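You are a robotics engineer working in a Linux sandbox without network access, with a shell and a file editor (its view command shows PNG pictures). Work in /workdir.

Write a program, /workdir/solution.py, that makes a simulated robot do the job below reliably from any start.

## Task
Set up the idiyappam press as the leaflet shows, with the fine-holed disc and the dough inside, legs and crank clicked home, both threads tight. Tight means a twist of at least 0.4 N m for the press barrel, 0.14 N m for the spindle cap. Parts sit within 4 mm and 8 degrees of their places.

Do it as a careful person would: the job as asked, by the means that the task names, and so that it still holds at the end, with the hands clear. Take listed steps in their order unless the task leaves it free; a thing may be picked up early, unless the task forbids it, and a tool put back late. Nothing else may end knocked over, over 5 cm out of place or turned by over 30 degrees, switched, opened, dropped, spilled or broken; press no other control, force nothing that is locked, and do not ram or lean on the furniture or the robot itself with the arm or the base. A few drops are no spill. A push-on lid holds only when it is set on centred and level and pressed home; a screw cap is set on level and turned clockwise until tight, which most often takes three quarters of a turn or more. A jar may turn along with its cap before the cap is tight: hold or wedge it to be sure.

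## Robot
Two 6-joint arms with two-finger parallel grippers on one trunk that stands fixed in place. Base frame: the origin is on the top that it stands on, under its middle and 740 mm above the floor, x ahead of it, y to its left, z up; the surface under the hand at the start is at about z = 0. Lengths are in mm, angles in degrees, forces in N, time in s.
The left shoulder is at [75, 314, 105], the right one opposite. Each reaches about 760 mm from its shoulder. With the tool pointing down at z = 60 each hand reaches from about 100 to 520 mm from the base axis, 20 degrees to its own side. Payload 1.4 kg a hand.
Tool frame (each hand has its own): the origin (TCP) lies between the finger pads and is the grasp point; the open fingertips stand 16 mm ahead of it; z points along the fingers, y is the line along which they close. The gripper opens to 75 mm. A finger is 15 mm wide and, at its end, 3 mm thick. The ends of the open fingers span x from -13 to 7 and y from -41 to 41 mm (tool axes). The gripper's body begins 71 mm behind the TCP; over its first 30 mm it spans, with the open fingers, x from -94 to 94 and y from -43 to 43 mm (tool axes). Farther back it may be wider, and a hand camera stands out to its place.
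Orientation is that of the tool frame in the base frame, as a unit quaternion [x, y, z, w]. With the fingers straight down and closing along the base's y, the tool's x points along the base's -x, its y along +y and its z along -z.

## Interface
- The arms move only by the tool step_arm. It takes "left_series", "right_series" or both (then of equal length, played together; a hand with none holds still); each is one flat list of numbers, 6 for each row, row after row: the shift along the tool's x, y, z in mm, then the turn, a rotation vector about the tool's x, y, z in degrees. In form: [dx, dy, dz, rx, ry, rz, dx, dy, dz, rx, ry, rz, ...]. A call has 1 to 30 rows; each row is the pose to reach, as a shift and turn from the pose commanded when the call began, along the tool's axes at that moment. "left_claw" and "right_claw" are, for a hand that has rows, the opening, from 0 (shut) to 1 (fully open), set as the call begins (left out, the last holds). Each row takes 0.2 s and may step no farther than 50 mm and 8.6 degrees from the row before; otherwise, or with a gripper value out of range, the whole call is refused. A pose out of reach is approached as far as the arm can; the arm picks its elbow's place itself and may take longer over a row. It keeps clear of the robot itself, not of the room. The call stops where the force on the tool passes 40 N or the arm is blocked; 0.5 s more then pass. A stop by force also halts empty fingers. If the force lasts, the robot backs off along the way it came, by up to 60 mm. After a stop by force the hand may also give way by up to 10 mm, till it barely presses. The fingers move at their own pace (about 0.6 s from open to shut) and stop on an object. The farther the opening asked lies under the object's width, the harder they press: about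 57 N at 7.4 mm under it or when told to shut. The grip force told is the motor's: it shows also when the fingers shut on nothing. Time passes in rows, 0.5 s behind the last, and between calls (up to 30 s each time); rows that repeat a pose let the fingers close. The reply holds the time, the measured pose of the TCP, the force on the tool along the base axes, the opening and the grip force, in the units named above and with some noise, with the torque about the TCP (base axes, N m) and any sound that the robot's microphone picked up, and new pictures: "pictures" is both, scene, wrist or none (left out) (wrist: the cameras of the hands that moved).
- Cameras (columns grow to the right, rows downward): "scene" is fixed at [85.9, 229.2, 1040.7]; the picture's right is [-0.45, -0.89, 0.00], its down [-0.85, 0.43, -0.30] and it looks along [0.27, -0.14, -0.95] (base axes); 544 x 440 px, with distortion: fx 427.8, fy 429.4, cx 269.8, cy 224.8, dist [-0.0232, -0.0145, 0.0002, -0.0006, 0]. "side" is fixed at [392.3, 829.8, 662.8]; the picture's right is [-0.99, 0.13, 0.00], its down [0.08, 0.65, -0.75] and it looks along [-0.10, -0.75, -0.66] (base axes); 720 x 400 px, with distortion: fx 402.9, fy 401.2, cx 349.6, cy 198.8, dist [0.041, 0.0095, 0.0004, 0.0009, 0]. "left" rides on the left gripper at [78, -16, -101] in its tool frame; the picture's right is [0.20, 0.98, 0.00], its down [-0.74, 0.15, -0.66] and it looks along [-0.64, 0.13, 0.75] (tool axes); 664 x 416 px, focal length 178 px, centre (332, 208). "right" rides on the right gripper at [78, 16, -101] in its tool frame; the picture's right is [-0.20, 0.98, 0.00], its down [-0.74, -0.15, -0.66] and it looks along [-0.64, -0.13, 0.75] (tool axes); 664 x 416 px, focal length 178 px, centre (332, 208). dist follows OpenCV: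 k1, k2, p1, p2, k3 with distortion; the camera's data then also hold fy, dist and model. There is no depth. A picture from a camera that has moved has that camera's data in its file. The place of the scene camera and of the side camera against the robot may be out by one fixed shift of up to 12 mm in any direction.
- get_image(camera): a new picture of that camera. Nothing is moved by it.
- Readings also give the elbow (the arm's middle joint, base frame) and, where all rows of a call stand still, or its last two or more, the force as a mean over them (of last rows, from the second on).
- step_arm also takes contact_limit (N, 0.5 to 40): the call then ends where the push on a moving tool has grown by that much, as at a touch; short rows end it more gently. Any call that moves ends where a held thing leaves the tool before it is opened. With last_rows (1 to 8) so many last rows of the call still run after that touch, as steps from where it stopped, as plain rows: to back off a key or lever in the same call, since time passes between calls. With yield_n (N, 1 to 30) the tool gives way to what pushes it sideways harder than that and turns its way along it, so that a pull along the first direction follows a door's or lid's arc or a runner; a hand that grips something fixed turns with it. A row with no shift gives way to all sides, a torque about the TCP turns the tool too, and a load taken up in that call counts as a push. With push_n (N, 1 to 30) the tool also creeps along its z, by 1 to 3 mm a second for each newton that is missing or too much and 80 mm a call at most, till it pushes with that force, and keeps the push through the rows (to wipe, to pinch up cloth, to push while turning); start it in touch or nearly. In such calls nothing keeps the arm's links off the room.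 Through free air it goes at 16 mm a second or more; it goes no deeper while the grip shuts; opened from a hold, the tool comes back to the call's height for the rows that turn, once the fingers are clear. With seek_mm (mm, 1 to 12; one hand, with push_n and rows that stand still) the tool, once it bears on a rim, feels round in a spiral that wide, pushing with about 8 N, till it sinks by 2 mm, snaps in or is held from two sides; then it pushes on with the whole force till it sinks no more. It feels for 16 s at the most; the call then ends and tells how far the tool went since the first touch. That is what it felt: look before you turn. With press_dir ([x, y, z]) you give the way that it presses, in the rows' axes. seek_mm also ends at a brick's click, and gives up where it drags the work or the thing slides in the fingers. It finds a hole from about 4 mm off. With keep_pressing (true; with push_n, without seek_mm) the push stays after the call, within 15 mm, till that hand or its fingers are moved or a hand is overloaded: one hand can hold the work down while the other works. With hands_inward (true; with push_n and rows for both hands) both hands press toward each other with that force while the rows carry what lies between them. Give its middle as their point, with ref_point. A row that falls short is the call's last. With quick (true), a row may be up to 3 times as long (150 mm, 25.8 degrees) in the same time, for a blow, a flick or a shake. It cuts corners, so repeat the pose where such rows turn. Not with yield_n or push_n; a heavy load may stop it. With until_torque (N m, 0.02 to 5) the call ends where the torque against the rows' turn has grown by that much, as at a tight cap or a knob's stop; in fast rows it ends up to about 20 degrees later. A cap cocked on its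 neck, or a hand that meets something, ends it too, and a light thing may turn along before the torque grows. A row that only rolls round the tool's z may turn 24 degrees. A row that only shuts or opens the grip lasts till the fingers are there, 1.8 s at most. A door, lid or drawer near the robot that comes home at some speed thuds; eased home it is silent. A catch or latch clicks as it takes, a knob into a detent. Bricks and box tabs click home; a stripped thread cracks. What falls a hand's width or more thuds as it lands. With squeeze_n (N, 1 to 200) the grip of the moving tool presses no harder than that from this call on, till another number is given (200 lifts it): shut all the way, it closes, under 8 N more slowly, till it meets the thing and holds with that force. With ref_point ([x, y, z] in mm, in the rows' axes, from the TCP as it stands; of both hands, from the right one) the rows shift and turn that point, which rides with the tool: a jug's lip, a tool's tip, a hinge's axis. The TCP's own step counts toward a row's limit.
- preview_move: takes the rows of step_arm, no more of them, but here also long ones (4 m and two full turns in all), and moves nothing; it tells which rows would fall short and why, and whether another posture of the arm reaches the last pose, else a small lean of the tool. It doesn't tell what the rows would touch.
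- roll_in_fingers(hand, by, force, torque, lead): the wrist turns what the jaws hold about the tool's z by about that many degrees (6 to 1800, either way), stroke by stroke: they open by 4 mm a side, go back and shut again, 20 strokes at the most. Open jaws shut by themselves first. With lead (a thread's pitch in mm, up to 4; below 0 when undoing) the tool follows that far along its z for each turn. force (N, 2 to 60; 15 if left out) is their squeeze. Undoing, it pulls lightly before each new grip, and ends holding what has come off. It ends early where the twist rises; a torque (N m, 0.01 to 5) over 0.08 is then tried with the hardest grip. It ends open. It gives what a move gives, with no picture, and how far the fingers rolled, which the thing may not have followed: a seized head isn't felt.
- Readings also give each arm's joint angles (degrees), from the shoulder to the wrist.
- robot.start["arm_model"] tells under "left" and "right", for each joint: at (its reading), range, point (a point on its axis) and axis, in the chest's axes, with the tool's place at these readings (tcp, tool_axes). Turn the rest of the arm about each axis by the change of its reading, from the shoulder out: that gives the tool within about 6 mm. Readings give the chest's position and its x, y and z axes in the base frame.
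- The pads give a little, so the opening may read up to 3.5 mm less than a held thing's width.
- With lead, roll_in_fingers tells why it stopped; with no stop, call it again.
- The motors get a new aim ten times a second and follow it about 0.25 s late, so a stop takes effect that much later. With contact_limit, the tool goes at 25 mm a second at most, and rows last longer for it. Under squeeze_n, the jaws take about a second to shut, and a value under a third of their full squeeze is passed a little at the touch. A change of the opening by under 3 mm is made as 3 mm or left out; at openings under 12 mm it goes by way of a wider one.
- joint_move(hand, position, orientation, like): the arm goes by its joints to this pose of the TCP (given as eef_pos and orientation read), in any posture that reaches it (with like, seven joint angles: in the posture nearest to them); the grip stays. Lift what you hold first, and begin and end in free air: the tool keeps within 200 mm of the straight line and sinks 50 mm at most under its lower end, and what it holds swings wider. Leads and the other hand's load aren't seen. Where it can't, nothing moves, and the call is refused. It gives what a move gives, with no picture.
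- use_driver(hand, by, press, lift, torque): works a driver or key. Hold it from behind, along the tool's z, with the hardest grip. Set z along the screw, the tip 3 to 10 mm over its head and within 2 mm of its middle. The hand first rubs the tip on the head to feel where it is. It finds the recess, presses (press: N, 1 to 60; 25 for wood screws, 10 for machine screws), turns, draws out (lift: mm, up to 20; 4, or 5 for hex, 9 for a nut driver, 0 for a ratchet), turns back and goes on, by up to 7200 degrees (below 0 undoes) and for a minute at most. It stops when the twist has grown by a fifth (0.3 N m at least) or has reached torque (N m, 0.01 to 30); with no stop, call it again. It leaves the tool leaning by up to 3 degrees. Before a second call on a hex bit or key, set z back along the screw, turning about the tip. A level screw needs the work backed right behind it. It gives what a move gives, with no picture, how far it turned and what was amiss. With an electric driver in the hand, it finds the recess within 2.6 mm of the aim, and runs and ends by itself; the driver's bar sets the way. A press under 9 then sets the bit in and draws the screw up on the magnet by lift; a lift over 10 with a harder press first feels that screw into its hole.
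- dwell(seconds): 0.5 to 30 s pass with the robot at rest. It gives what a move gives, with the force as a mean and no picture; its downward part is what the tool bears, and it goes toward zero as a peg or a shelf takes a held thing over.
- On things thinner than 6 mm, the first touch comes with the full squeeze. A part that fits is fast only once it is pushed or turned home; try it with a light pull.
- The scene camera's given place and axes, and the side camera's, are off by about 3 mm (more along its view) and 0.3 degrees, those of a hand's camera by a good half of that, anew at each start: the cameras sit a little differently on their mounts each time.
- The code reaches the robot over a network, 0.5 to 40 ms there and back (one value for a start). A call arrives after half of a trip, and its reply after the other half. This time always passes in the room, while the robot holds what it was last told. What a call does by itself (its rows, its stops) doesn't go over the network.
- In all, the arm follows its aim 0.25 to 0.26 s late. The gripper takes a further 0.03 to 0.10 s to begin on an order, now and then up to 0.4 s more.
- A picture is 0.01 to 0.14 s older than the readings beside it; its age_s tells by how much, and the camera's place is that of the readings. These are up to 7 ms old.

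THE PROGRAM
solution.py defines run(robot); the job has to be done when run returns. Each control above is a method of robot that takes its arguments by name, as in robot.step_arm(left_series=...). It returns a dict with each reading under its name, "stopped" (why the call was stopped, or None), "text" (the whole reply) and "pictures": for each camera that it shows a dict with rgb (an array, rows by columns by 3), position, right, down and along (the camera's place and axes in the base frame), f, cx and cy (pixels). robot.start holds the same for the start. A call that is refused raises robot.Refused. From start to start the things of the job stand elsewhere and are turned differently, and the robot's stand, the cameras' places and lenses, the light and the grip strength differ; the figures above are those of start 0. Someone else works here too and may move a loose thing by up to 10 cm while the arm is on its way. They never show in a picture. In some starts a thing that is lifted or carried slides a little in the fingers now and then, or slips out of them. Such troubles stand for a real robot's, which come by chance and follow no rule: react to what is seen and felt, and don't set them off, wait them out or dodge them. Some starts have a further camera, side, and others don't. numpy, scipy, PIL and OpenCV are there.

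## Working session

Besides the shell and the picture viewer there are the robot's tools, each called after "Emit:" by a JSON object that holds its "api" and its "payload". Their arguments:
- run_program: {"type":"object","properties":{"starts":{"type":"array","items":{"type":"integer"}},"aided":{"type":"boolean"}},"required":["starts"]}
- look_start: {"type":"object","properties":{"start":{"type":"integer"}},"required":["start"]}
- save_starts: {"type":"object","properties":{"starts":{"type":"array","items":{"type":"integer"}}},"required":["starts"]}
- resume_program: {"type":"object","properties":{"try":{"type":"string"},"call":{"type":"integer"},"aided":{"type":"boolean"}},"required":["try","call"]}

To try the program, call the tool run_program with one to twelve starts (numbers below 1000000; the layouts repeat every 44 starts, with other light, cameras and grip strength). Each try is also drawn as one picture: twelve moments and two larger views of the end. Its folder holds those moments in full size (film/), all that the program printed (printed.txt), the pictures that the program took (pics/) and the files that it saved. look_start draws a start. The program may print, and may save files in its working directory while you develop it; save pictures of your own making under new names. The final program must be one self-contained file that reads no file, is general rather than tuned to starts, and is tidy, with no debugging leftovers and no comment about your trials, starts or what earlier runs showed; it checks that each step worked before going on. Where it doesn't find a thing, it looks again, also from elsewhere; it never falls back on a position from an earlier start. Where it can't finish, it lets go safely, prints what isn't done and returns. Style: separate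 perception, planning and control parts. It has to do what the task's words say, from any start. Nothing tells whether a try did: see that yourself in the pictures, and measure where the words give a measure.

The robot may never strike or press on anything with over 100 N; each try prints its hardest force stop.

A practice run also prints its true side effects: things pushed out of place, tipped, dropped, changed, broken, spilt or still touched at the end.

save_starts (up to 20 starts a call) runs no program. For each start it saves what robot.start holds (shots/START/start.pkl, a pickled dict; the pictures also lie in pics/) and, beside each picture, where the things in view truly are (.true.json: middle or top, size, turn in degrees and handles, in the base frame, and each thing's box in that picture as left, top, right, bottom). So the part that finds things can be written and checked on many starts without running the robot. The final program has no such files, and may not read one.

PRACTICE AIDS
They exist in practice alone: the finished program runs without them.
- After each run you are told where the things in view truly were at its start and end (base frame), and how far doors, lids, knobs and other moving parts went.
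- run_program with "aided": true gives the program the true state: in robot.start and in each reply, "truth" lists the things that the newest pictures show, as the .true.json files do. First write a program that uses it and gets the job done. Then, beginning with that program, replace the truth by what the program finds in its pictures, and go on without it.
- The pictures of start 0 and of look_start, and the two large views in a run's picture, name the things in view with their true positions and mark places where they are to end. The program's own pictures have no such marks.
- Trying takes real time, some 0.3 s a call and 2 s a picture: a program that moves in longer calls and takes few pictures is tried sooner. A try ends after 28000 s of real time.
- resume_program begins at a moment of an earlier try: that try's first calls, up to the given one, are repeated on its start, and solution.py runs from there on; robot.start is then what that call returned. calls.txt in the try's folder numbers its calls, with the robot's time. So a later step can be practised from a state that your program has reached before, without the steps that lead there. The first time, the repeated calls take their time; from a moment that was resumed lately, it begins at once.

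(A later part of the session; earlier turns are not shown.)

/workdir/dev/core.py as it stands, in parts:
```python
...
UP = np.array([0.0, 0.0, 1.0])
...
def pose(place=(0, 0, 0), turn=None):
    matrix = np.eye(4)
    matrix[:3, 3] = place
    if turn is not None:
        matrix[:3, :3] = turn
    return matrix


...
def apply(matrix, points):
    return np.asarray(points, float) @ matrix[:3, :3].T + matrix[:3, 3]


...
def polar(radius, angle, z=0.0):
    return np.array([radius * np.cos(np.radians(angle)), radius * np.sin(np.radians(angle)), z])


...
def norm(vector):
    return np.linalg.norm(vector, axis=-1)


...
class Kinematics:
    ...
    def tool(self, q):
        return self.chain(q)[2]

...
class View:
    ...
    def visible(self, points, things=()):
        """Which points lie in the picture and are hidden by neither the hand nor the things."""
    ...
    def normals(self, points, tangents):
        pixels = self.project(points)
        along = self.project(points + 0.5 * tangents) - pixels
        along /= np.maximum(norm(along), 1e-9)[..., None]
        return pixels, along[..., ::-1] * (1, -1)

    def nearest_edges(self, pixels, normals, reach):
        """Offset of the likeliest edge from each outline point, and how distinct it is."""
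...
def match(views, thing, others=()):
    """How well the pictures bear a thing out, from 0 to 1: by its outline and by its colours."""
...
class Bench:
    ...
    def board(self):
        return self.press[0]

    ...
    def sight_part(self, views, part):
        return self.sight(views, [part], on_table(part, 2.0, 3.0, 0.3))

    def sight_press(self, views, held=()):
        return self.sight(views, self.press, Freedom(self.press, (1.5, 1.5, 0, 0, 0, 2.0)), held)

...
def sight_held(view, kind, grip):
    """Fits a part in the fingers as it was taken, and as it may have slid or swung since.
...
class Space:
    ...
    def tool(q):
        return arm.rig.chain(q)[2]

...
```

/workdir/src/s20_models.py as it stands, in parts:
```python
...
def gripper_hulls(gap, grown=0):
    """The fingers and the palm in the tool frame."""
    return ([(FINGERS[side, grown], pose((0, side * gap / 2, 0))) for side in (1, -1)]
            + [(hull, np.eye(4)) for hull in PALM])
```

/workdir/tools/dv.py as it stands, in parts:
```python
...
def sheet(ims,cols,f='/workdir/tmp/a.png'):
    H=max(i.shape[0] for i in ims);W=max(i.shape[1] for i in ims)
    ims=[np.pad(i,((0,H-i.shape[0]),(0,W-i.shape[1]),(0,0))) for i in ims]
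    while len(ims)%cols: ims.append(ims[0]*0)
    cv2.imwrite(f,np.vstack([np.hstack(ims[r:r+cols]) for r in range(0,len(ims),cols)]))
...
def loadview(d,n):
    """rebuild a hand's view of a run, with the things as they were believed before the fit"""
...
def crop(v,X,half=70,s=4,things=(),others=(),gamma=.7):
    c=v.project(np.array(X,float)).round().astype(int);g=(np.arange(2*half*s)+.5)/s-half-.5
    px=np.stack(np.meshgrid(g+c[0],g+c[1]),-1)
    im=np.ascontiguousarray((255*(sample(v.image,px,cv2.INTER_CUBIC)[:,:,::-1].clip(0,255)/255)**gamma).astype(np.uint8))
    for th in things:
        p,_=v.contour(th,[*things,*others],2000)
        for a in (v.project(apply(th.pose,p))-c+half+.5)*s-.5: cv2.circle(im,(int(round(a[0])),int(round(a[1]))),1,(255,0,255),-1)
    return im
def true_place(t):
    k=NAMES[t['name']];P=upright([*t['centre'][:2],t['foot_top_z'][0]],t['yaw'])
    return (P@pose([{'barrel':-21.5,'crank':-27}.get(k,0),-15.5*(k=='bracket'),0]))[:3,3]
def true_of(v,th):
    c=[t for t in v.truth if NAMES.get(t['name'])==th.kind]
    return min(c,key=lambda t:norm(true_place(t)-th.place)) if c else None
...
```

```bash
cd /workdir && for d in runs/02[234]_start*; do awk -v d=$d '/STEP/{k=$7;t=""} /travel/{t=$(NF-2)} /press [1-9]/{l=$0} /snap/{s=1} s&&/press [1-9]|approach/{ if(k=="crank"||$7=="crank"){gsub(/ +/," ");print substr(d,6), "tilt",t,$0}; s=0}' <(sed 's/=== STEP \([0-9]*\) set in the /STEP \1 x x x /' $d/out.txt) | cut -c1-150; done; echo; for d in runs/024_start*; do awk '/STEP/{k=$7} /snap/{s=1} s&&/press [1-9]|approach/{ if(k=="leg"){gsub(/\[ */,"");gsub(/\]/,"");printf "%s/%s  ",$3,$(NF-4)}; s=0}' <(sed 's/=== STEP \([0-9]*\) set in the /STEP \1 x x x /' $d/out.txt); done
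```

```text
022_start2 tilt 31  631 press 28 hd -27.99 lag 0.11 miss [-1.3 3.3 -6.3] z 220.71 F [-0.8 -1. 22.9] M 0.05 gap 20.7
022_start3 tilt 34  630 press 25 hd 42.71 lag 0.32 miss [-1.7 -3.3 -7.9] z 219.11 F [ 0.2 1.3 21.9] M -0.04 gap 20.6
023_start0 tilt 40  655 press 28 hd -55.55 lag 0.53 miss [ 1.3 4.8 -9.4] z 217.58 F [ 0.5 -0.8 24.3] M 0.06 gap 20.8
023_start1 tilt 31  632 press 28 hd -18.94 lag -0.44 miss [-3.8 -1.8 -8.6] z 218.44 F [ 1.6 -0.4 22.9] M -0.08 gap 20.6
023_start5 tilt 31  648 press 28 hd 41.97 lag -0.06 miss [-2. -3.3 -7.8] z 219.25 F [-0.9 -0.7 21.4] M -0.02 gap 20.8
023_start7 tilt 34  632 press 25 hd -29.94 lag 0.34 miss [-1.2 2.2 -7.3] z 219.69 F [ 3. -0.9 22.3] M -0.04 gap 20.8
023_start8 tilt 43  691 press 28 hd -73.27 lag 0.05 miss [ -3.3 0. -10.7] z 216.36 F [ 0.7 -1.2 23.6] M 0.08 gap 20.6
023_start9 tilt 28  658 press 28 hd 35.6 lag 0.16 miss [-1.8 -1.5 -7.6] z 219.39 F [ 0.7 -0.3 22.2] M -0.02 gap 20.5
024_start10 tilt 34  640 press 28 hd 0.67 lag 0.37 miss [-1.7 -1.3 -7.1] z 220.0 F [ 1.6 0.8 22.6] M 0.05 gap 20.8
024_start11 tilt 31  646 press 28 hd -34.43 lag 0.09 miss [-1.9 0.4 -8.1] z 218.93 F [-0.2 -0.2 21.1] M 0.0 gap 20.8
024_start12 tilt 34  635 press 28 hd 0.74 lag 0.07 miss [-2.8 -0.1 -8. ] z 219.09 F [ 0.9 -0.8 21.1] M 0.05 gap 20.9
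024_start13 tilt 28  637 press 28 hd 33.78 lag 0.4 miss [-3.3 -2. -7.1] z 219.9 F [-1.1 0.2 22.5] M 0.02 gap 20.7
024_start14 tilt 40  638 press 28 hd -62.22 lag 0.08 miss [ 0.6 1.7 -9.3] z 217.67 F [ 1.5 -1.4 24.7] M -0.07 gap 20.7
024_start16 tilt 28  657 press 28 hd 37.03 lag 0.37 miss [-2.1 -1.2 -7.4] z 219.6 F [-0.9 -0.5 21.8] M -0.03 gap 20.5
024_start17 tilt 31  654 press 28 hd -41.72 lag -0.2 miss [-2.5 1.3 -7.5] z 219.55 F [ 2.5 -1.1 24.7] M -0.04 gap 20.8

16/11.5  19/16.8  19/14.6  19/15.3  19/17.  19/15.9  19/15.6  19/17.8  19/15.4  16/15.3  16/15.5  19/18.1  19/17.7  16/14.3  19/16.5  22/18.2  19/14.5  19/15.5  19/16.8  19/16.8  19/15.4  19/15.4  19/14.8  19/16.1  
```

```bash
cd /workdir && export OMP_NUM_THREADS=1 && cat > tmp/v1.py <<'EOF'
import sys;sys.path.insert(0,'tools')
from dv import *
ims=[]
for d,n in (('024_start15',142),('024_start17',154),('024_start10',140)):
    v=loadview(d,n);p=v.held
    v.bench.sight_press([v],[p]);v.own_hulls=gripper_hulls(v.gap+2)
    r=sight_held(v,p.kind,v.grip);t=true_of(v,p);tb=true_of(v,v.bench.board);off=v.bench.board.place-true_place(tb)
    print(t,off)
    for q,g in ((0,v.grip),r[1]):
        p.pose=v.tool@g;print(q,p.place-off,p.pose[:3,2])
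        ims.append(crop(v,apply(p.pose,10*UP),110,2,[p]))
sheet([ims[i] for i in (0,2,4,1,3,5)],3)
EOF
python tmp/v1.py
```

```text
{'name': 'noodle dish', 'centre': [308.0, 166.0, 125.0], 'size': [96.0, 96.0, 19.0], 'yaw': -136.0, 'tilt': 1, 'foot_top_z': [114.0, 136.0]} [-6.69  2.93 -0.  ]
0 [306.06 164.15 114.74] [ 0.01 -0.01  1.  ]
0.5667490647524562 [308.18 164.44 111.38] [-0.1  -0.01  1.  ]
{'name': 'noodle dish', 'centre': [339.0, 166.0, 123.0], 'size': [96.0, 96.0, 19.0], 'yaw': -138.0, 'tilt': 1, 'foot_top_z': [113.0, 133.0]} [-7.84  1.75 -0.  ]
0 [336.64 162.95 113.13] [ 0.01 -0.01  1.  ]
0.514891150852846 [336.64 161.92 100.71] [0.19 0.01 0.98]
{'name': 'noodle dish', 'centre': [325.0, -140.0, 127.0], 'size': [96.0, 96.0, 19.0], 'yaw': -104.0, 'tilt': 2, 'foot_top_z': [115.0, 139.0]} [ 9.24 -5.18 -0.  ]
0 [ 320.9  -140.74  120.21] [-0.01  0.    1.  ]
0.46295940127190266 [ 321.9  -139.31  120.19] [ 0.04 -0.05  1.  ]
```

View /workdir/tmp/a.png

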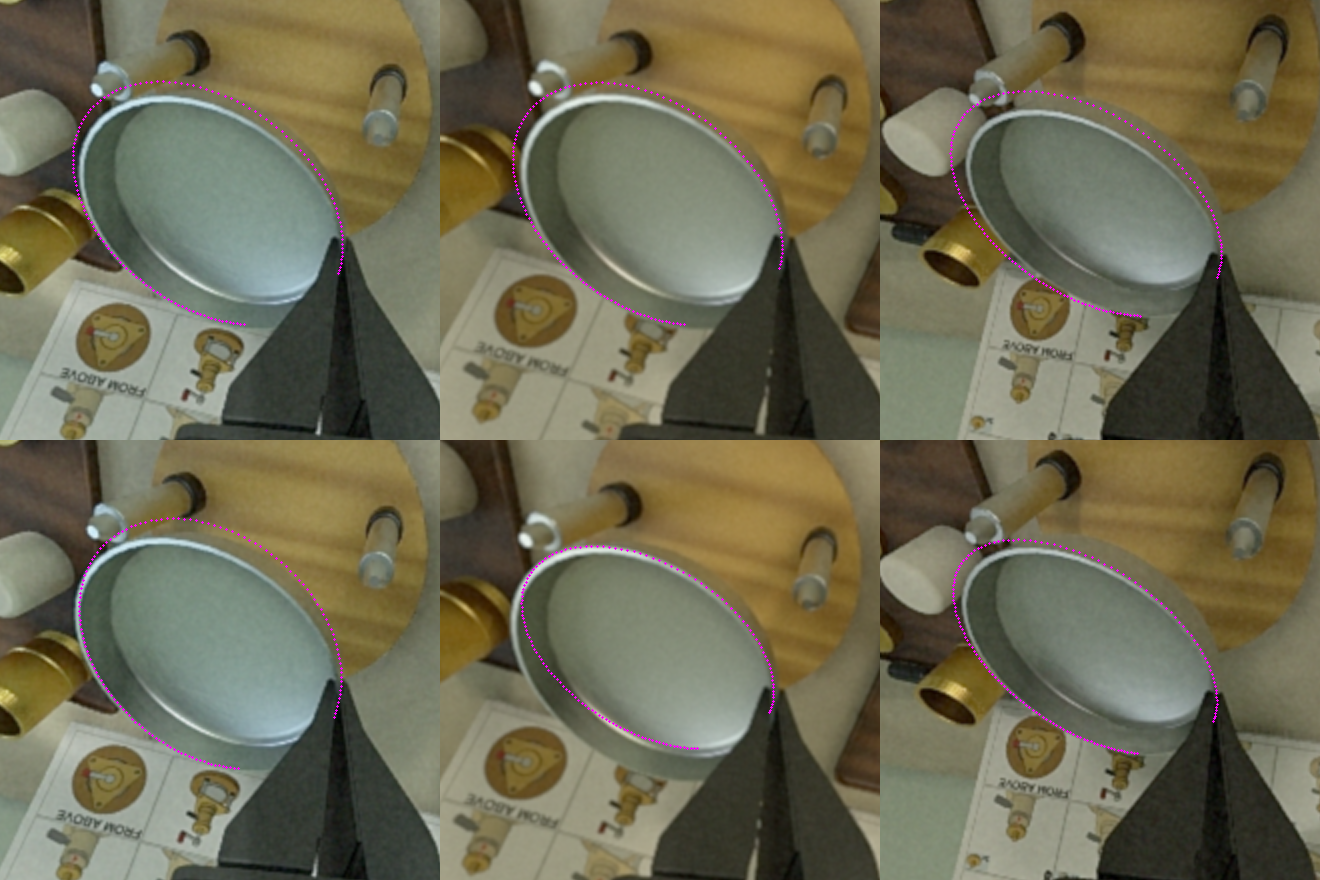

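```bash
cd /workdir && export OMP_NUM_THREADS=1 && cat > tmp/dish.py <<'EOF'
import sys,re;sys.path.insert(0,'tools')
from dv import *
import core
V=[]
for d in [f'024_start{s}' for s in range(10,18)]:
    for l in open(f'runs/{d}/out.txt'):
        m=re.match(r'\s*(\d+)\s+sight_part [\d.]+ dish',l)
        if m:
            v=loadview(d,int(m[1]));p=[t for t in v.bench.loose if t.kind=='dish'][0];v.bench.sight_part([v],p);v.p=p;V.append(v)
def prof(r,z,near):
    out=[]
    for v in V:
        a=np.arange(0,360,4);n=np.array([polar(1,x) for x in a]);P=v.p.place+n*r+z*UP;e=v.eye-v.p.place;e[2]=0;e/=norm(e)
        k=(n@e*near>.5)&v.visible(P)
        px,nn=v.normals(P[k],np.cross(UP,n[k]));o,c=v.nearest_edges(px,nn,1.5);out+=list(c*np.exp(-.5*(o/.7)**2))
    return np.mean(out)
for name,near,zs in (('foot',1,(0,1.5,3)),('floor',-1,(1,2,3,5)),('rim near',1,(18,19,20)),('rim far',-1,(18,19,20))):
    rs=np.arange(39,48,.75) if zs[0]<9 else np.arange(45,51,.5)
    print(name,rs)
    for z in zs: print(z,np.array([prof(r,z,near) for r in rs]))
sheet([crop(v,apply(v.p.pose,10*UP),100,3,[v.p]) for v in V[1:4:2]],2)
EOF
python tmp/dish.py
```

```text
foot [39.   39.75 40.5  41.25 42.   42.75 43.5  44.25 45.   45.75 46.5  47.25]
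0 [0.27 0.3  0.33 0.41 0.4  0.38 0.38 0.37 0.39 0.39 0.34 0.23]
1.5 [0.26 0.28 0.31 0.36 0.42 0.4  0.4  0.38 0.36 0.39 0.4  0.27]
3 [0.23 0.26 0.29 0.32 0.38 0.42 0.43 0.42 0.39 0.35 0.43 0.36]
floor [39.   39.75 40.5  41.25 42.   42.75 43.5  44.25 45.   45.75 46.5  47.25]
1 [0.13 0.13 0.1  0.1  0.14 0.2  0.29 0.39 0.44 0.43 0.45 0.53]
2 [0.12 0.09 0.09 0.14 0.21 0.3  0.41 0.46 0.45 0.46 0.54 0.65]
3 [0.09 0.1  0.15 0.22 0.32 0.44 0.49 0.48 0.46 0.55 0.66 0.71]
5 [0.18 0.26 0.37 0.51 0.56 0.48 0.44 0.63 0.74 0.69 0.49 0.32]
rim near [45.  45.5 46.  46.5 47.  47.5 48.  48.5 49.  49.5 50.  50.5]
18 [0.2  0.25 0.28 0.28 0.42 0.64 0.51 0.53 0.87 0.63 0.28 0.3 ]
19 [0.19 0.23 0.27 0.27 0.29 0.5  0.65 0.41 0.7  0.87 0.45 0.27]
20 [0.2  0.22 0.25 0.27 0.26 0.35 0.57 0.55 0.49 0.8  0.7  0.37]
rim far [45.  45.5 46.  46.5 47.  47.5 48.  48.5 49.  49.5 50.  50.5]
18 [0.16 0.19 0.26 0.36 0.47 0.57 0.58 0.53 0.54 0.74 0.91 0.9 ]
19 [0.28 0.37 0.49 0.56 0.56 0.54 0.58 0.78 0.92 0.87 0.66 0.4 ]
20 [0.49 0.54 0.55 0.58 0.65 0.8  0.89 0.82 0.59 0.35 0.22 0.22]
```

View /workdir/tmp/a.png

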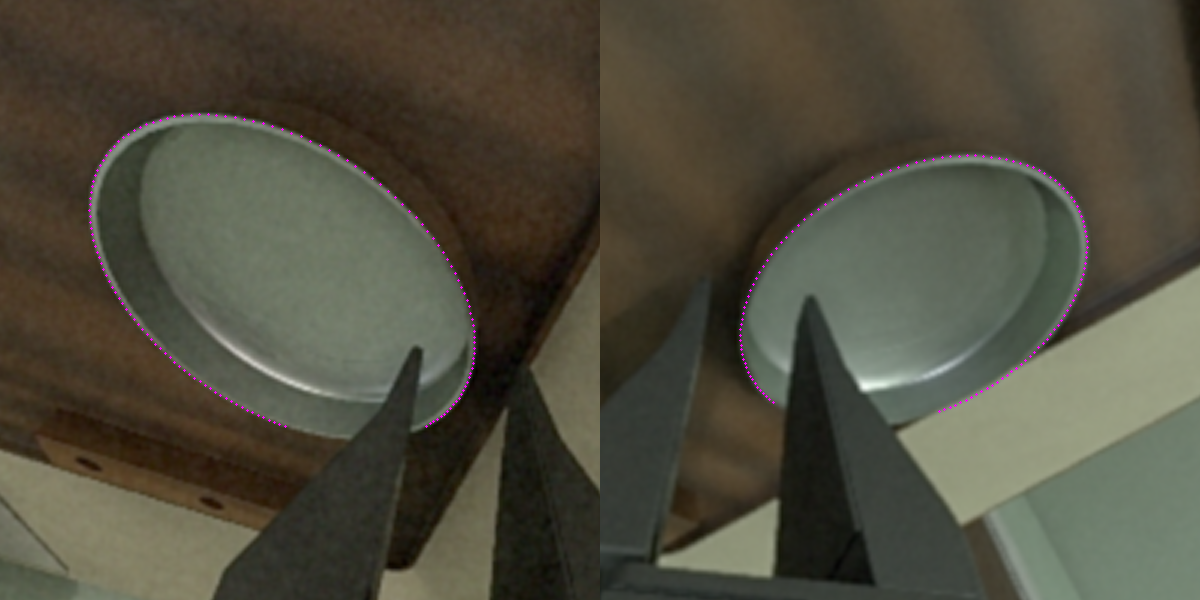

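```bash
cd /workdir && ls src tools dev && wc -l src/* && cat src/s00_head.py src/s10_geom.py src/s20_models.py
```

```text
dev:
__pycache__
base0.py
base1.py
base2.py
core.py
e1.py
kin.py
lab.py
wrap.py

src:
s00_head.py
s10_geom.py
s20_models.py
s30_vision.py
s40_search.py
s50_bench.py
s60_plan.py
s70_control.py
s80_job.py

tools:
__pycache__
build.py
crop.py
dv.py
ed.py
kinfit.py
ortho.py
plot.py
pv.py
rec.py
sfm.py
shapefit.py
truth.py
tw.sh
   13 src/s00_head.py
  150 src/s10_geom.py
  266 src/s20_models.py
  306 src/s30_vision.py
  104 src/s40_search.py
  132 src/s50_bench.py
  236 src/s60_plan.py
  196 src/s70_control.py
  308 src/s80_job.py
 1711 total
"""Sets up an idiyappam press with a two-armed robot, following the leaflet.

Lengths are in mm, angles in degrees, forces in N; poses are 4x4 matrices in the base frame.
The file is laid out as geometry, models of the things, perception, planning, control, the job.
"""
import functools
import itertools
from dataclasses import dataclass, field

import cv2
import numpy as np
from scipy.spatial import ConvexHull
from scipy.spatial.transform import Rotation
# ======================================================================================
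# Geometry and kinematics
# ======================================================================================

UP = np.array([0.0, 0.0, 1.0])


def rot(vector):
    """Rotation matrix of a rotation vector given in degrees."""
    return cv2.Rodrigues(np.radians(np.asarray(vector, float)))[0]


def rotvec(matrix):
    return Rotation.from_matrix(matrix[:3, :3]).as_rotvec(degrees=True)


def pose(place=(0, 0, 0), turn=None):
    matrix = np.eye(4)
    matrix[:3, 3] = place
    if turn is not None:
        matrix[:3, :3] = turn
    return matrix


def upright(place, yaw=0.0):
    return pose(place, rot([0, 0, yaw]))


def inverse(matrix):
    return pose(-matrix[:3, :3].T @ matrix[:3, 3], matrix[:3, :3].T)


def apply(matrix, points):
    return np.asarray(points, float) @ matrix[:3, :3].T + matrix[:3, 3]


def shifted(matrix, shift):
    return pose(shift) @ matrix


def turn_about(pivot, vector):
    """The motion that turns space about a point."""
    turn = rot(vector)
    return pose(pivot - turn @ pivot, turn)


def yaw_of(matrix):
    return np.degrees(np.arctan2(matrix[1, 0] - matrix[0, 1], matrix[0, 0] + matrix[1, 1]))


def lean_of(matrix):
    return np.degrees(np.arccos(np.clip(matrix[2, 2], -1, 1)))


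def bearing(vector):
    return np.degrees(np.arctan2(vector[1], vector[0]))


def polar(radius, angle, z=0.0):
    return np.array([radius * np.cos(np.radians(angle)), radius * np.sin(np.radians(angle)), z])


def wrap(angle, period=360.0):
    return (angle + period / 2) % period - period / 2


def norm(vector):
    return np.linalg.norm(vector, axis=-1)


def tool_turn(heading, tilt):
    """Fingers closing level, leaning from straight down toward the heading by the tilt."""
    return rot([0, 0, heading]) @ rot([0, 180 - tilt, 0])


def heading_of(tool):
    return bearing(tool[:3, 1]) - 90


def tilt_of(tool):
    return bearing((-tool[2, 2], -tool[2, 0]))


class Kinematics:
    """One arm: base yaw, three parallel pitch joints, wrist yaw and wrist roll."""

    SHOULDER, UPPER_ARM, FOREARM, WRIST = (20, 0, 0), (0, 0, 264), (245, 0, 60), (74, 0, 0)
    TCP = np.array([44.0, 0.0, 166.3])
    FLANGE = rot([0, 90, 0])
    LOW = np.array([-148.0, -88, -66, -88, -88, -118])
    HIGH = np.array([148.0, 118, 85, 88, 88, 118])
    MASSES = (1.4, 1.0, 0.45, 0.35, 0.7)

    def __init__(self, base):
        self.base = np.asarray(base, float)

    def chain(self, q):
        """Points on the joints' axes, the axes, and the tool's pose."""
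        points, axes = [self.base], [UP]
        turn, place = rot([0, 0, q[0]]), self.base
        for link, angle in zip((self.SHOULDER, self.UPPER_ARM, self.FOREARM), q[1:4]):
            place = place + turn @ link
            points.append(place)
            axes.append(turn[:, 1])
            turn = turn @ rot([0, angle, 0])
        place = place + turn @ self.WRIST
        points += [place, place]
        axes.append(-turn[:, 2])
        turn = turn @ rot([0, 0, -q[4]])
        axes.append(turn[:, 0])
        turn = turn @ rot([q[5], 0, 0]) @ self.FLANGE
        return np.array(points), np.array(axes), pose(place + turn @ self.TCP, turn)

    def tool(self, q):
        return self.chain(q)[2]

    def jacobian(self, q, point):
        """Shift (mm) of a point on the tool and turn (degrees) for a degree of each joint."""
        points, axes, _ = self.chain(q)
        return np.vstack([np.radians(np.cross(axes, point - points).T), axes.T])

    def joints(self, tool):
        """Joint angles for a pose; beyond reach the elbow comes out straight, past its limit."""
        wrist = apply(tool, -self.TCP) - self.base
        yaw = bearing(wrist)
        hand = rot([0, 0, -yaw]) @ tool[:3, :3] @ self.FLANGE.T
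        pitch = np.arctan2(-hand[2, 0], hand[0, 0])
        out = np.hypot(*wrist[:2]) - self.SHOULDER[0] - self.WRIST[0] * np.cos(pitch)
        up = wrist[2] + self.WRIST[0] * np.sin(pitch)
        upper, fore, span = self.UPPER_ARM[2], norm(self.FOREARM), np.hypot(out, up)
        bend = np.arccos(np.clip((upper ** 2 + span ** 2 - fore ** 2) / (2 * upper * span), -1, 1))
        shoulder = np.pi / 2 - np.arctan2(up, out) - bend
        forearm = (np.arctan2(self.FOREARM[2], self.FOREARM[0])
                   - np.arctan2(up - upper * np.cos(shoulder), out - upper * np.sin(shoulder)))
        return np.r_[yaw, np.degrees([shoulder, forearm - shoulder, pitch - forearm,
                                      -np.arcsin(np.clip(hand[1, 0], -1, 1)),
                                      np.arctan2(-hand[1, 2], hand[1, 1])])]

    def margin(self, q):
        """Degrees to the nearest joint limit."""
        return min((q - self.LOW).min(), (self.HIGH - q).min())

    def gravity(self, q, load=0.0):
        """Torques (N m) that the arm's weight, and a load (kg) at the TCP, put on the joints."""
        points, axes, tool = self.chain(q)
        centres = [*(points[1:4] + points[2:5]) / 2, points[4], apply(tool, (-35, 0, -85))]
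        weights = [*zip(range(1, 6), self.MASSES, centres), (5, load, tool[:3, 3])]
        lever = np.cross(UP, axes)
        return np.array([sum(-9.81e-3 * mass * (centre - points[j]) @ lever[j]
                             for link, mass, centre in weights if link >= j) for j in range(6)])
# ======================================================================================
# Models of the things: convex solids in each thing's own frame, z up from its foot
# ======================================================================================

LEG_CIRCLE = 62.0
LEG_SPOTS = [polar(LEG_CIRCLE, angle) for angle in (90, 210, 330)]


class Hull:
    """A convex solid that hides what lies behind it and stands in the way."""

    def __init__(self, corners, grown=0.0):
        self.corners = np.asarray(corners, float)
        self.planes = np.unique(ConvexHull(self.corners).equations.round(3), axis=0)
        self.planes[:, 3] -= grown
        self.centre = (self.corners.min(0) + self.corners.max(0)) / 2
        self.radius = norm(self.corners - self.centre).max() + max(grown, 0.0)

    def hides(self, eye, points):
        rays = points - eye
        along = ((self.centre - eye) @ rays.T / (rays ** 2).sum(1)).clip(0, 1)
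        hidden = norm(eye + along[:, None] * rays - self.centre) < self.radius
        if hidden.any():
            slope = rays[hidden] @ self.planes[:, :3].T
            slope[slope == 0] = 1e-9
            cut = -(self.planes[:, :3] @ eye + self.planes[:, 3]) / slope
            enter = np.where(slope < 0, cut, 0).max(1)
            hidden[hidden] = enter < np.where(slope > 0, cut, 1).min(1).clip(max=1)
        return hidden

    def distance(self, points):
        """How far the points lie outside at the least; below zero inside."""
        return (points @ self.planes[:, :3].T + self.planes[:, 3]).max(-1)


class Cup(Hull):
    """A round solid with a bore, into which one can look from above."""

    def __init__(self, corners, grown, bore):
        super().__init__(corners, grown)
        self.bore, self.top = bore, self.corners[:, 2].max()

    def hides(self, eye, points):
        share = (eye[2] - self.top) / np.maximum(eye[2] - points[:, 2:], 1e-6)
        through = ((norm((eye + share * (points - eye))[:, :2]) < self.bore - 0.5)
                   & (norm(points[:, :2]) < self.bore) & (eye[2] > self.top))
        return super().hides(eye, points) & ~through


class Prism:
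    """A convex polygon (or a single point) rounded by a radius and drawn up from z0 to z1."""

    def __init__(self, radius, z0, z1, colour=None, corners=((0, 0),), foot_radius=None,
                 frame=np.eye(4), edges="top foot sides", bore=None):
        self.radius, self.z0, self.z1, self.colour = radius, z0, z1, colour
        self.foot_radius = foot_radius or radius
        self.frame, self.edges = frame, edges
        self.corners = np.array([(x, y, 0.0) for x, y, *_ in corners])
        core, normal = self.outline(max(radius / 4, 1.0), straights=False)
        rims = apply(frame, np.vstack(self.rims(core, normal)))
        self.hull = Cup(rims, -0.4, bore) if bore else Hull(rims, -0.4)
        self.skin = self.skin_points(6.0, bore)

    def outline(self, step, straights=True):
        """Core points and outward normals round the outline, counterclockwise."""
        count, core, angles = len(self.corners), [], []
        for i, corner in enumerate(self.corners):
            ahead = self.corners[(i + 1) % count] - corner
            first = bearing(corner - self.corners[i - 1]) - 90
            sweep = (bearing(ahead) - 90 - first) % 360 or 360
            steps = max(int(np.radians(sweep) * self.radius / step), int(sweep / 24), 2)
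            core += [corner] * steps
            angles += list(first + sweep * np.arange(steps) / steps)
            steps = int(np.ceil(norm(ahead) / step)) if straights else int(count > 1)
            core += [corner + ahead * k / steps for k in range(steps)]
            angles += [first + sweep] * steps
        angles = np.radians(angles)
        return np.array(core), np.c_[np.cos(angles), np.sin(angles), 0 * angles]

    def rims(self, core, normal):
        return (core + normal * self.foot_radius + UP * self.z0,
                core + normal * self.radius + UP * self.z1)

    def skin_points(self, step, bore):
        """Points over the sides and the top."""
        foot, top = self.rims(*self.outline(step))
        middle = top.mean(0)
        rings = [foot + (top - foot) * share
                 for share in np.linspace(0, 1, 2 + int((self.z1 - self.z0) / step))]
        shares = [bore / self.radius] if bore else np.arange(0, 1, 2 * step / norm(top - middle).max())
        rings += [middle + (top[::2] - middle) * share for share in shares]
        return apply(self.frame, np.vstack(rings))

    def contour(self, eye, step):
        """Points and tangents of the outline as seen from an eye."""
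        eye = apply(inverse(self.frame), eye)
        core, normal = self.outline(step)
        foot, top = self.rims(core, normal)
        flare = (self.radius - self.foot_radius) / (self.z1 - self.z0)
        facing = ((eye - top) * (normal - flare * UP)).sum(1)
        tangent = np.cross(UP, normal)
        points, tangents = [np.zeros((0, 3))], [np.zeros((0, 3))]
        for name, rim, face_seen in (("top", top, eye[2] > self.z1), ("foot", foot, eye[2] < self.z0)):
            if name in self.edges:
                keep = (facing > 0) != face_seen
                if name == "top" and "crease" in self.edges:
                    keep |= facing > 0
                points.append(rim[keep])
                tangents.append(tangent[keep])
        if "sides" in self.edges:
            count = int((self.z1 - self.z0) / step)
            for i in np.flatnonzero((facing > 0) != (np.roll(facing, 1) > 0)):
                share = facing[i] / (facing[i] - facing[i - 1])
                between = normal[i] + share * (normal[i - 1] - normal[i])
                low, high = self.rims(core[i], between / norm(between))
                points.append(low + np.outer((np.arange(count) + 0.5) / max(count, 1), high - low))
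                tangents.append(np.tile((high - low) / norm(high - low), (count, 1)))
        return apply(self.frame, np.vstack(points)), np.vstack(tangents) @ self.frame[:3, :3].T

    def surface(self, count):
        """Points spread through the solid, which show its colour from any side."""
        core, normal = self.outline(max(self.radius / 3, 1.0))
        pick = np.linspace(0, len(core), count, endpoint=False).astype(int)
        spread = (np.arange(count) * 0.618) % 1
        rise = 0.15 + 0.8 * ((np.arange(count) * 0.382 + 0.3) % 1)
        middle = self.corners.mean(0)
        rim = core[pick] + normal[pick] * self.radius
        points = middle + (rim - middle) * (0.5 + 0.35 * spread[:, None])
        return apply(self.frame, points + np.outer(self.z0 + rise * (self.z1 - self.z0), UP))


@dataclass
class Shape:
    solids: list
    holes: list = field(default_factory=list)      # (x, y, z, radius) of circles seen from above
    period: float = 0.0                            # yaw after which it looks the same; 0 if round

    def contour(self, eye, step):
        """Points and tangents of the outline that an eye sees, and the feature each belongs to."""
        parts = [solid.contour(eye, step) for solid in self.solids]
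        for x, y, z, radius in self.holes:
            if eye[2] > z + 0.1 * np.hypot(eye[0] - x, eye[1] - y):
                count = max(int(2 * np.pi * radius / step), 20)
                angles = np.arange(count) * 2 * np.pi / count
                normal = np.c_[np.cos(angles), np.sin(angles), 0 * angles]
                parts.append((normal * radius + (x, y, z), np.cross(UP, normal)))
        source = np.repeat(np.arange(len(parts)), [len(points) for points, _ in parts])
        points, tangents = (np.vstack(arrays) for arrays in zip(*parts))
        seen = ~np.any([solid.hull.hides(eye, points) for solid in self.solids], axis=0)
        return points[seen], tangents[seen], source[seen]

    def core(self):
        """The part of the shape that is round about the axis of its first round solid."""
        round_ones = [s for s in self.solids if len(s.corners) == 1 and s.frame[2, 2] == 1]
        axis = round_ones[0].corners[0]
        return Shape([solid for solid in round_ones if norm(solid.corners[0] - axis) < 1],
                     [hole for hole in self.holes if norm(hole[:2] - axis[:2]) < 1]), axis


def box_corners(half_x, half_y):
    return [(half_x, half_y), (-half_x, half_y), (-half_x, -half_y), (half_x, -half_y)]


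SHAPES = {
    "tray": Shape([Prism(14.8, 1.8, 10.7, "dark", box_corners(135, 120))], period=180),
    "board": Shape([Prism(81.8, 0.8, 20, "yellow")],
                   [(x, y, 20, 5.2) for x, y, _ in LEG_SPOTS], period=120),
    "leg": Shape([Prism(5, 0, 13.4, edges=""), Prism(9.1, 13.4, 23.5, "black", edges="sides foot"),
                  Prism(6.95, 23.5, 82.7, edges="sides top crease"),
                  Prism(2.4, 82.7, 93.8, foot_radius=4.8, edges="top")]),
    "dish": Shape([Prism(49.3, 0, 18.8, "pale", foot_radius=44, edges="top crease")]),
    "bracket": Shape([Prism(12, 0, 4.5, "yellow", LEG_SPOTS, edges="top crease"),
                      Prism(29, 4.5, 21, "yellow", edges="top crease sides", bore=26)],
                     [(x, y, 4.5, 4.8) for x, y, _ in LEG_SPOTS] + [(0, 0, 21, 26)], period=120),
    "disc": Shape([Prism(23.85, 0, 4, "yellow", edges="top crease")]),
    "barrel": Shape([Prism(24, 0, 78.7, "yellow", edges="top sides", bore=20.7),
                     Prism(7.3, 32, 65.5, "dark", frame=pose((0, 0, 52), rot([0, 90, 0])),
                           edges="top sides")], [(0, 0, 79.2, 20.7)], period=360),
    "dough": Shape([Prism(19.1, 3.5, 51, "pale")]),
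    "squeezed dough": Shape([Prism(15.5, 3.5, 51, "pale", [(3.6, 0), (-3.6, 0)])]),
    "piston": Shape([Prism(20, 0, 8.5, "yellow", edges="top crease"),
                     Prism(6.3, 8.5, 23.2, "yellow", edges="top sides")]),
    "cap": Shape([Prism(29, 0, 14, "yellow", edges="top crease"),
                  Prism(10.6, 16, 24, "yellow", edges="foot sides"), Prism(5, 24, 54, edges="sides"),
                  Prism(8, 54, 57.5, edges="top foot"), Prism(4.2, 57.5, 69, edges="top sides")]),
    "crank": Shape([Prism(9.15, 12, 36, "red", [(56, 0)], edges="top sides"),
                    Prism(10.5, 0, 16, "pale", edges="top crease sides"),
                    Prism(5.5, 0, 3, None, [(10, 0), (56, 0)], edges="top")], period=360),
}


@dataclass(eq=False)
class Thing:
    kind: str
    pose: np.ndarray

    @property
    def shape(self):
        return SHAPES[self.kind]

    @property
    def place(self):
        return self.pose[:3, 3].copy()

    def hulls(self):
        if self.kind == "tray":
            return []
        return [(solid.hull, self.pose) for solid in self.shape.solids]

    def skin(self):
        if self.kind == "tray":
            solid = self.shape.solids[0]
            core, normal = solid.outline(6.0)
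            return apply(self.pose, core + normal * (solid.radius - 3) + solid.z1 * UP)
        return apply(self.pose, np.vstack([solid.skin for solid in self.shape.solids]))


@dataclass(frozen=True)
class Handling:
    """How a part is gripped, and the heights of its foot over the table as it goes in."""

    height: float              # of the tool's tip over the foot
    width: float               # between the shut fingers
    opening: float             # of the fingers as they come
    parting: float             # of the fingers as they leave
    mass: float                # kg
    entry: float               # where it first meets the press
    let_go: float              # where the fingers part
    home: float                # where it ends
    push: float = 0.0          # the most that it is pushed with
    squeeze: float = 200.0
    offset: float = 0.0        # of the grip from the axis
    flare: float = 0.0         # of the wall that is gripped


HANDLING = {
    "leg": Handling(68, 13, 40, 36, 0.10, 20, 7, 7, push=22),
    "dish": Handling(14, 2.0, 25, 14, 0.06, 101, 20, 20, push=3, offset=48, flare=9),
    "bracket": Handling(16, 57.3, 75, 75, 0.40, 101, 90, 90, push=8),
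    "disc": Handling(6.5, 45.6, 62, 58, 0.05, 111, 113, 95),
    "barrel": Handling(72, 47, 68, 68, 0.30, 111, 105, 99, push=8),
    "dough": Handling(46, 31.5, 55, 48, 0.07, 179, 145, 99, squeeze=4),
    "piston": Handling(19, 12, 30, 20, 0.13, 179, 164, 153, push=6),
    "cap": Handling(11.5, 57.3, 75, 75, 0.20, 179, 175, 169, push=8),
    "crank": Handling(13, 20.5, 42, 40, 0.06, 239, 227, 227, push=24),
}


def finger_hull(side, grown):
    """A shut finger in the tool frame, on the +y or the -y side."""
    corners = [(7, 16.5, 3), (-8, 16.5, 3), (11, -57, 30), (-62, -35, 20), (-92, -57, 30)]
    return Hull([(x, side * y, z) for x, z, thick in corners for y in (0, thick)], grown)


FINGERS = {(side, grown): finger_hull(side, grown) for side in (1, -1) for grown in (0, 2)}
PALM = [Hull([(x, y, z) for x in (-94, 11) for y in (-48, 48) for z in (-57, -88)], grown=2.0),
        Hull([polar(31, a, z) - (44, 0, 0) for a in range(0, 360, 30) for z in (-88, -215)])]
CAMERA_STALK = Hull([(x, y, z) for x, y, z in itertools.product((-20, 100), (-30, 30), (-84, -128))])
TIP = np.array([-1.0, 0.0, 10.0])          # the point of the tool that is set on a part's axis
TIP_DEPTH = 8.0                            # how far the fingers reach below it


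def gripper_hulls(gap, grown=0):
    """The fingers and the palm in the tool frame."""
    return ([(FINGERS[side, grown], pose((0, side * gap / 2, 0))) for side in (1, -1)]
            + [(hull, np.eye(4)) for hull in PALM])
```

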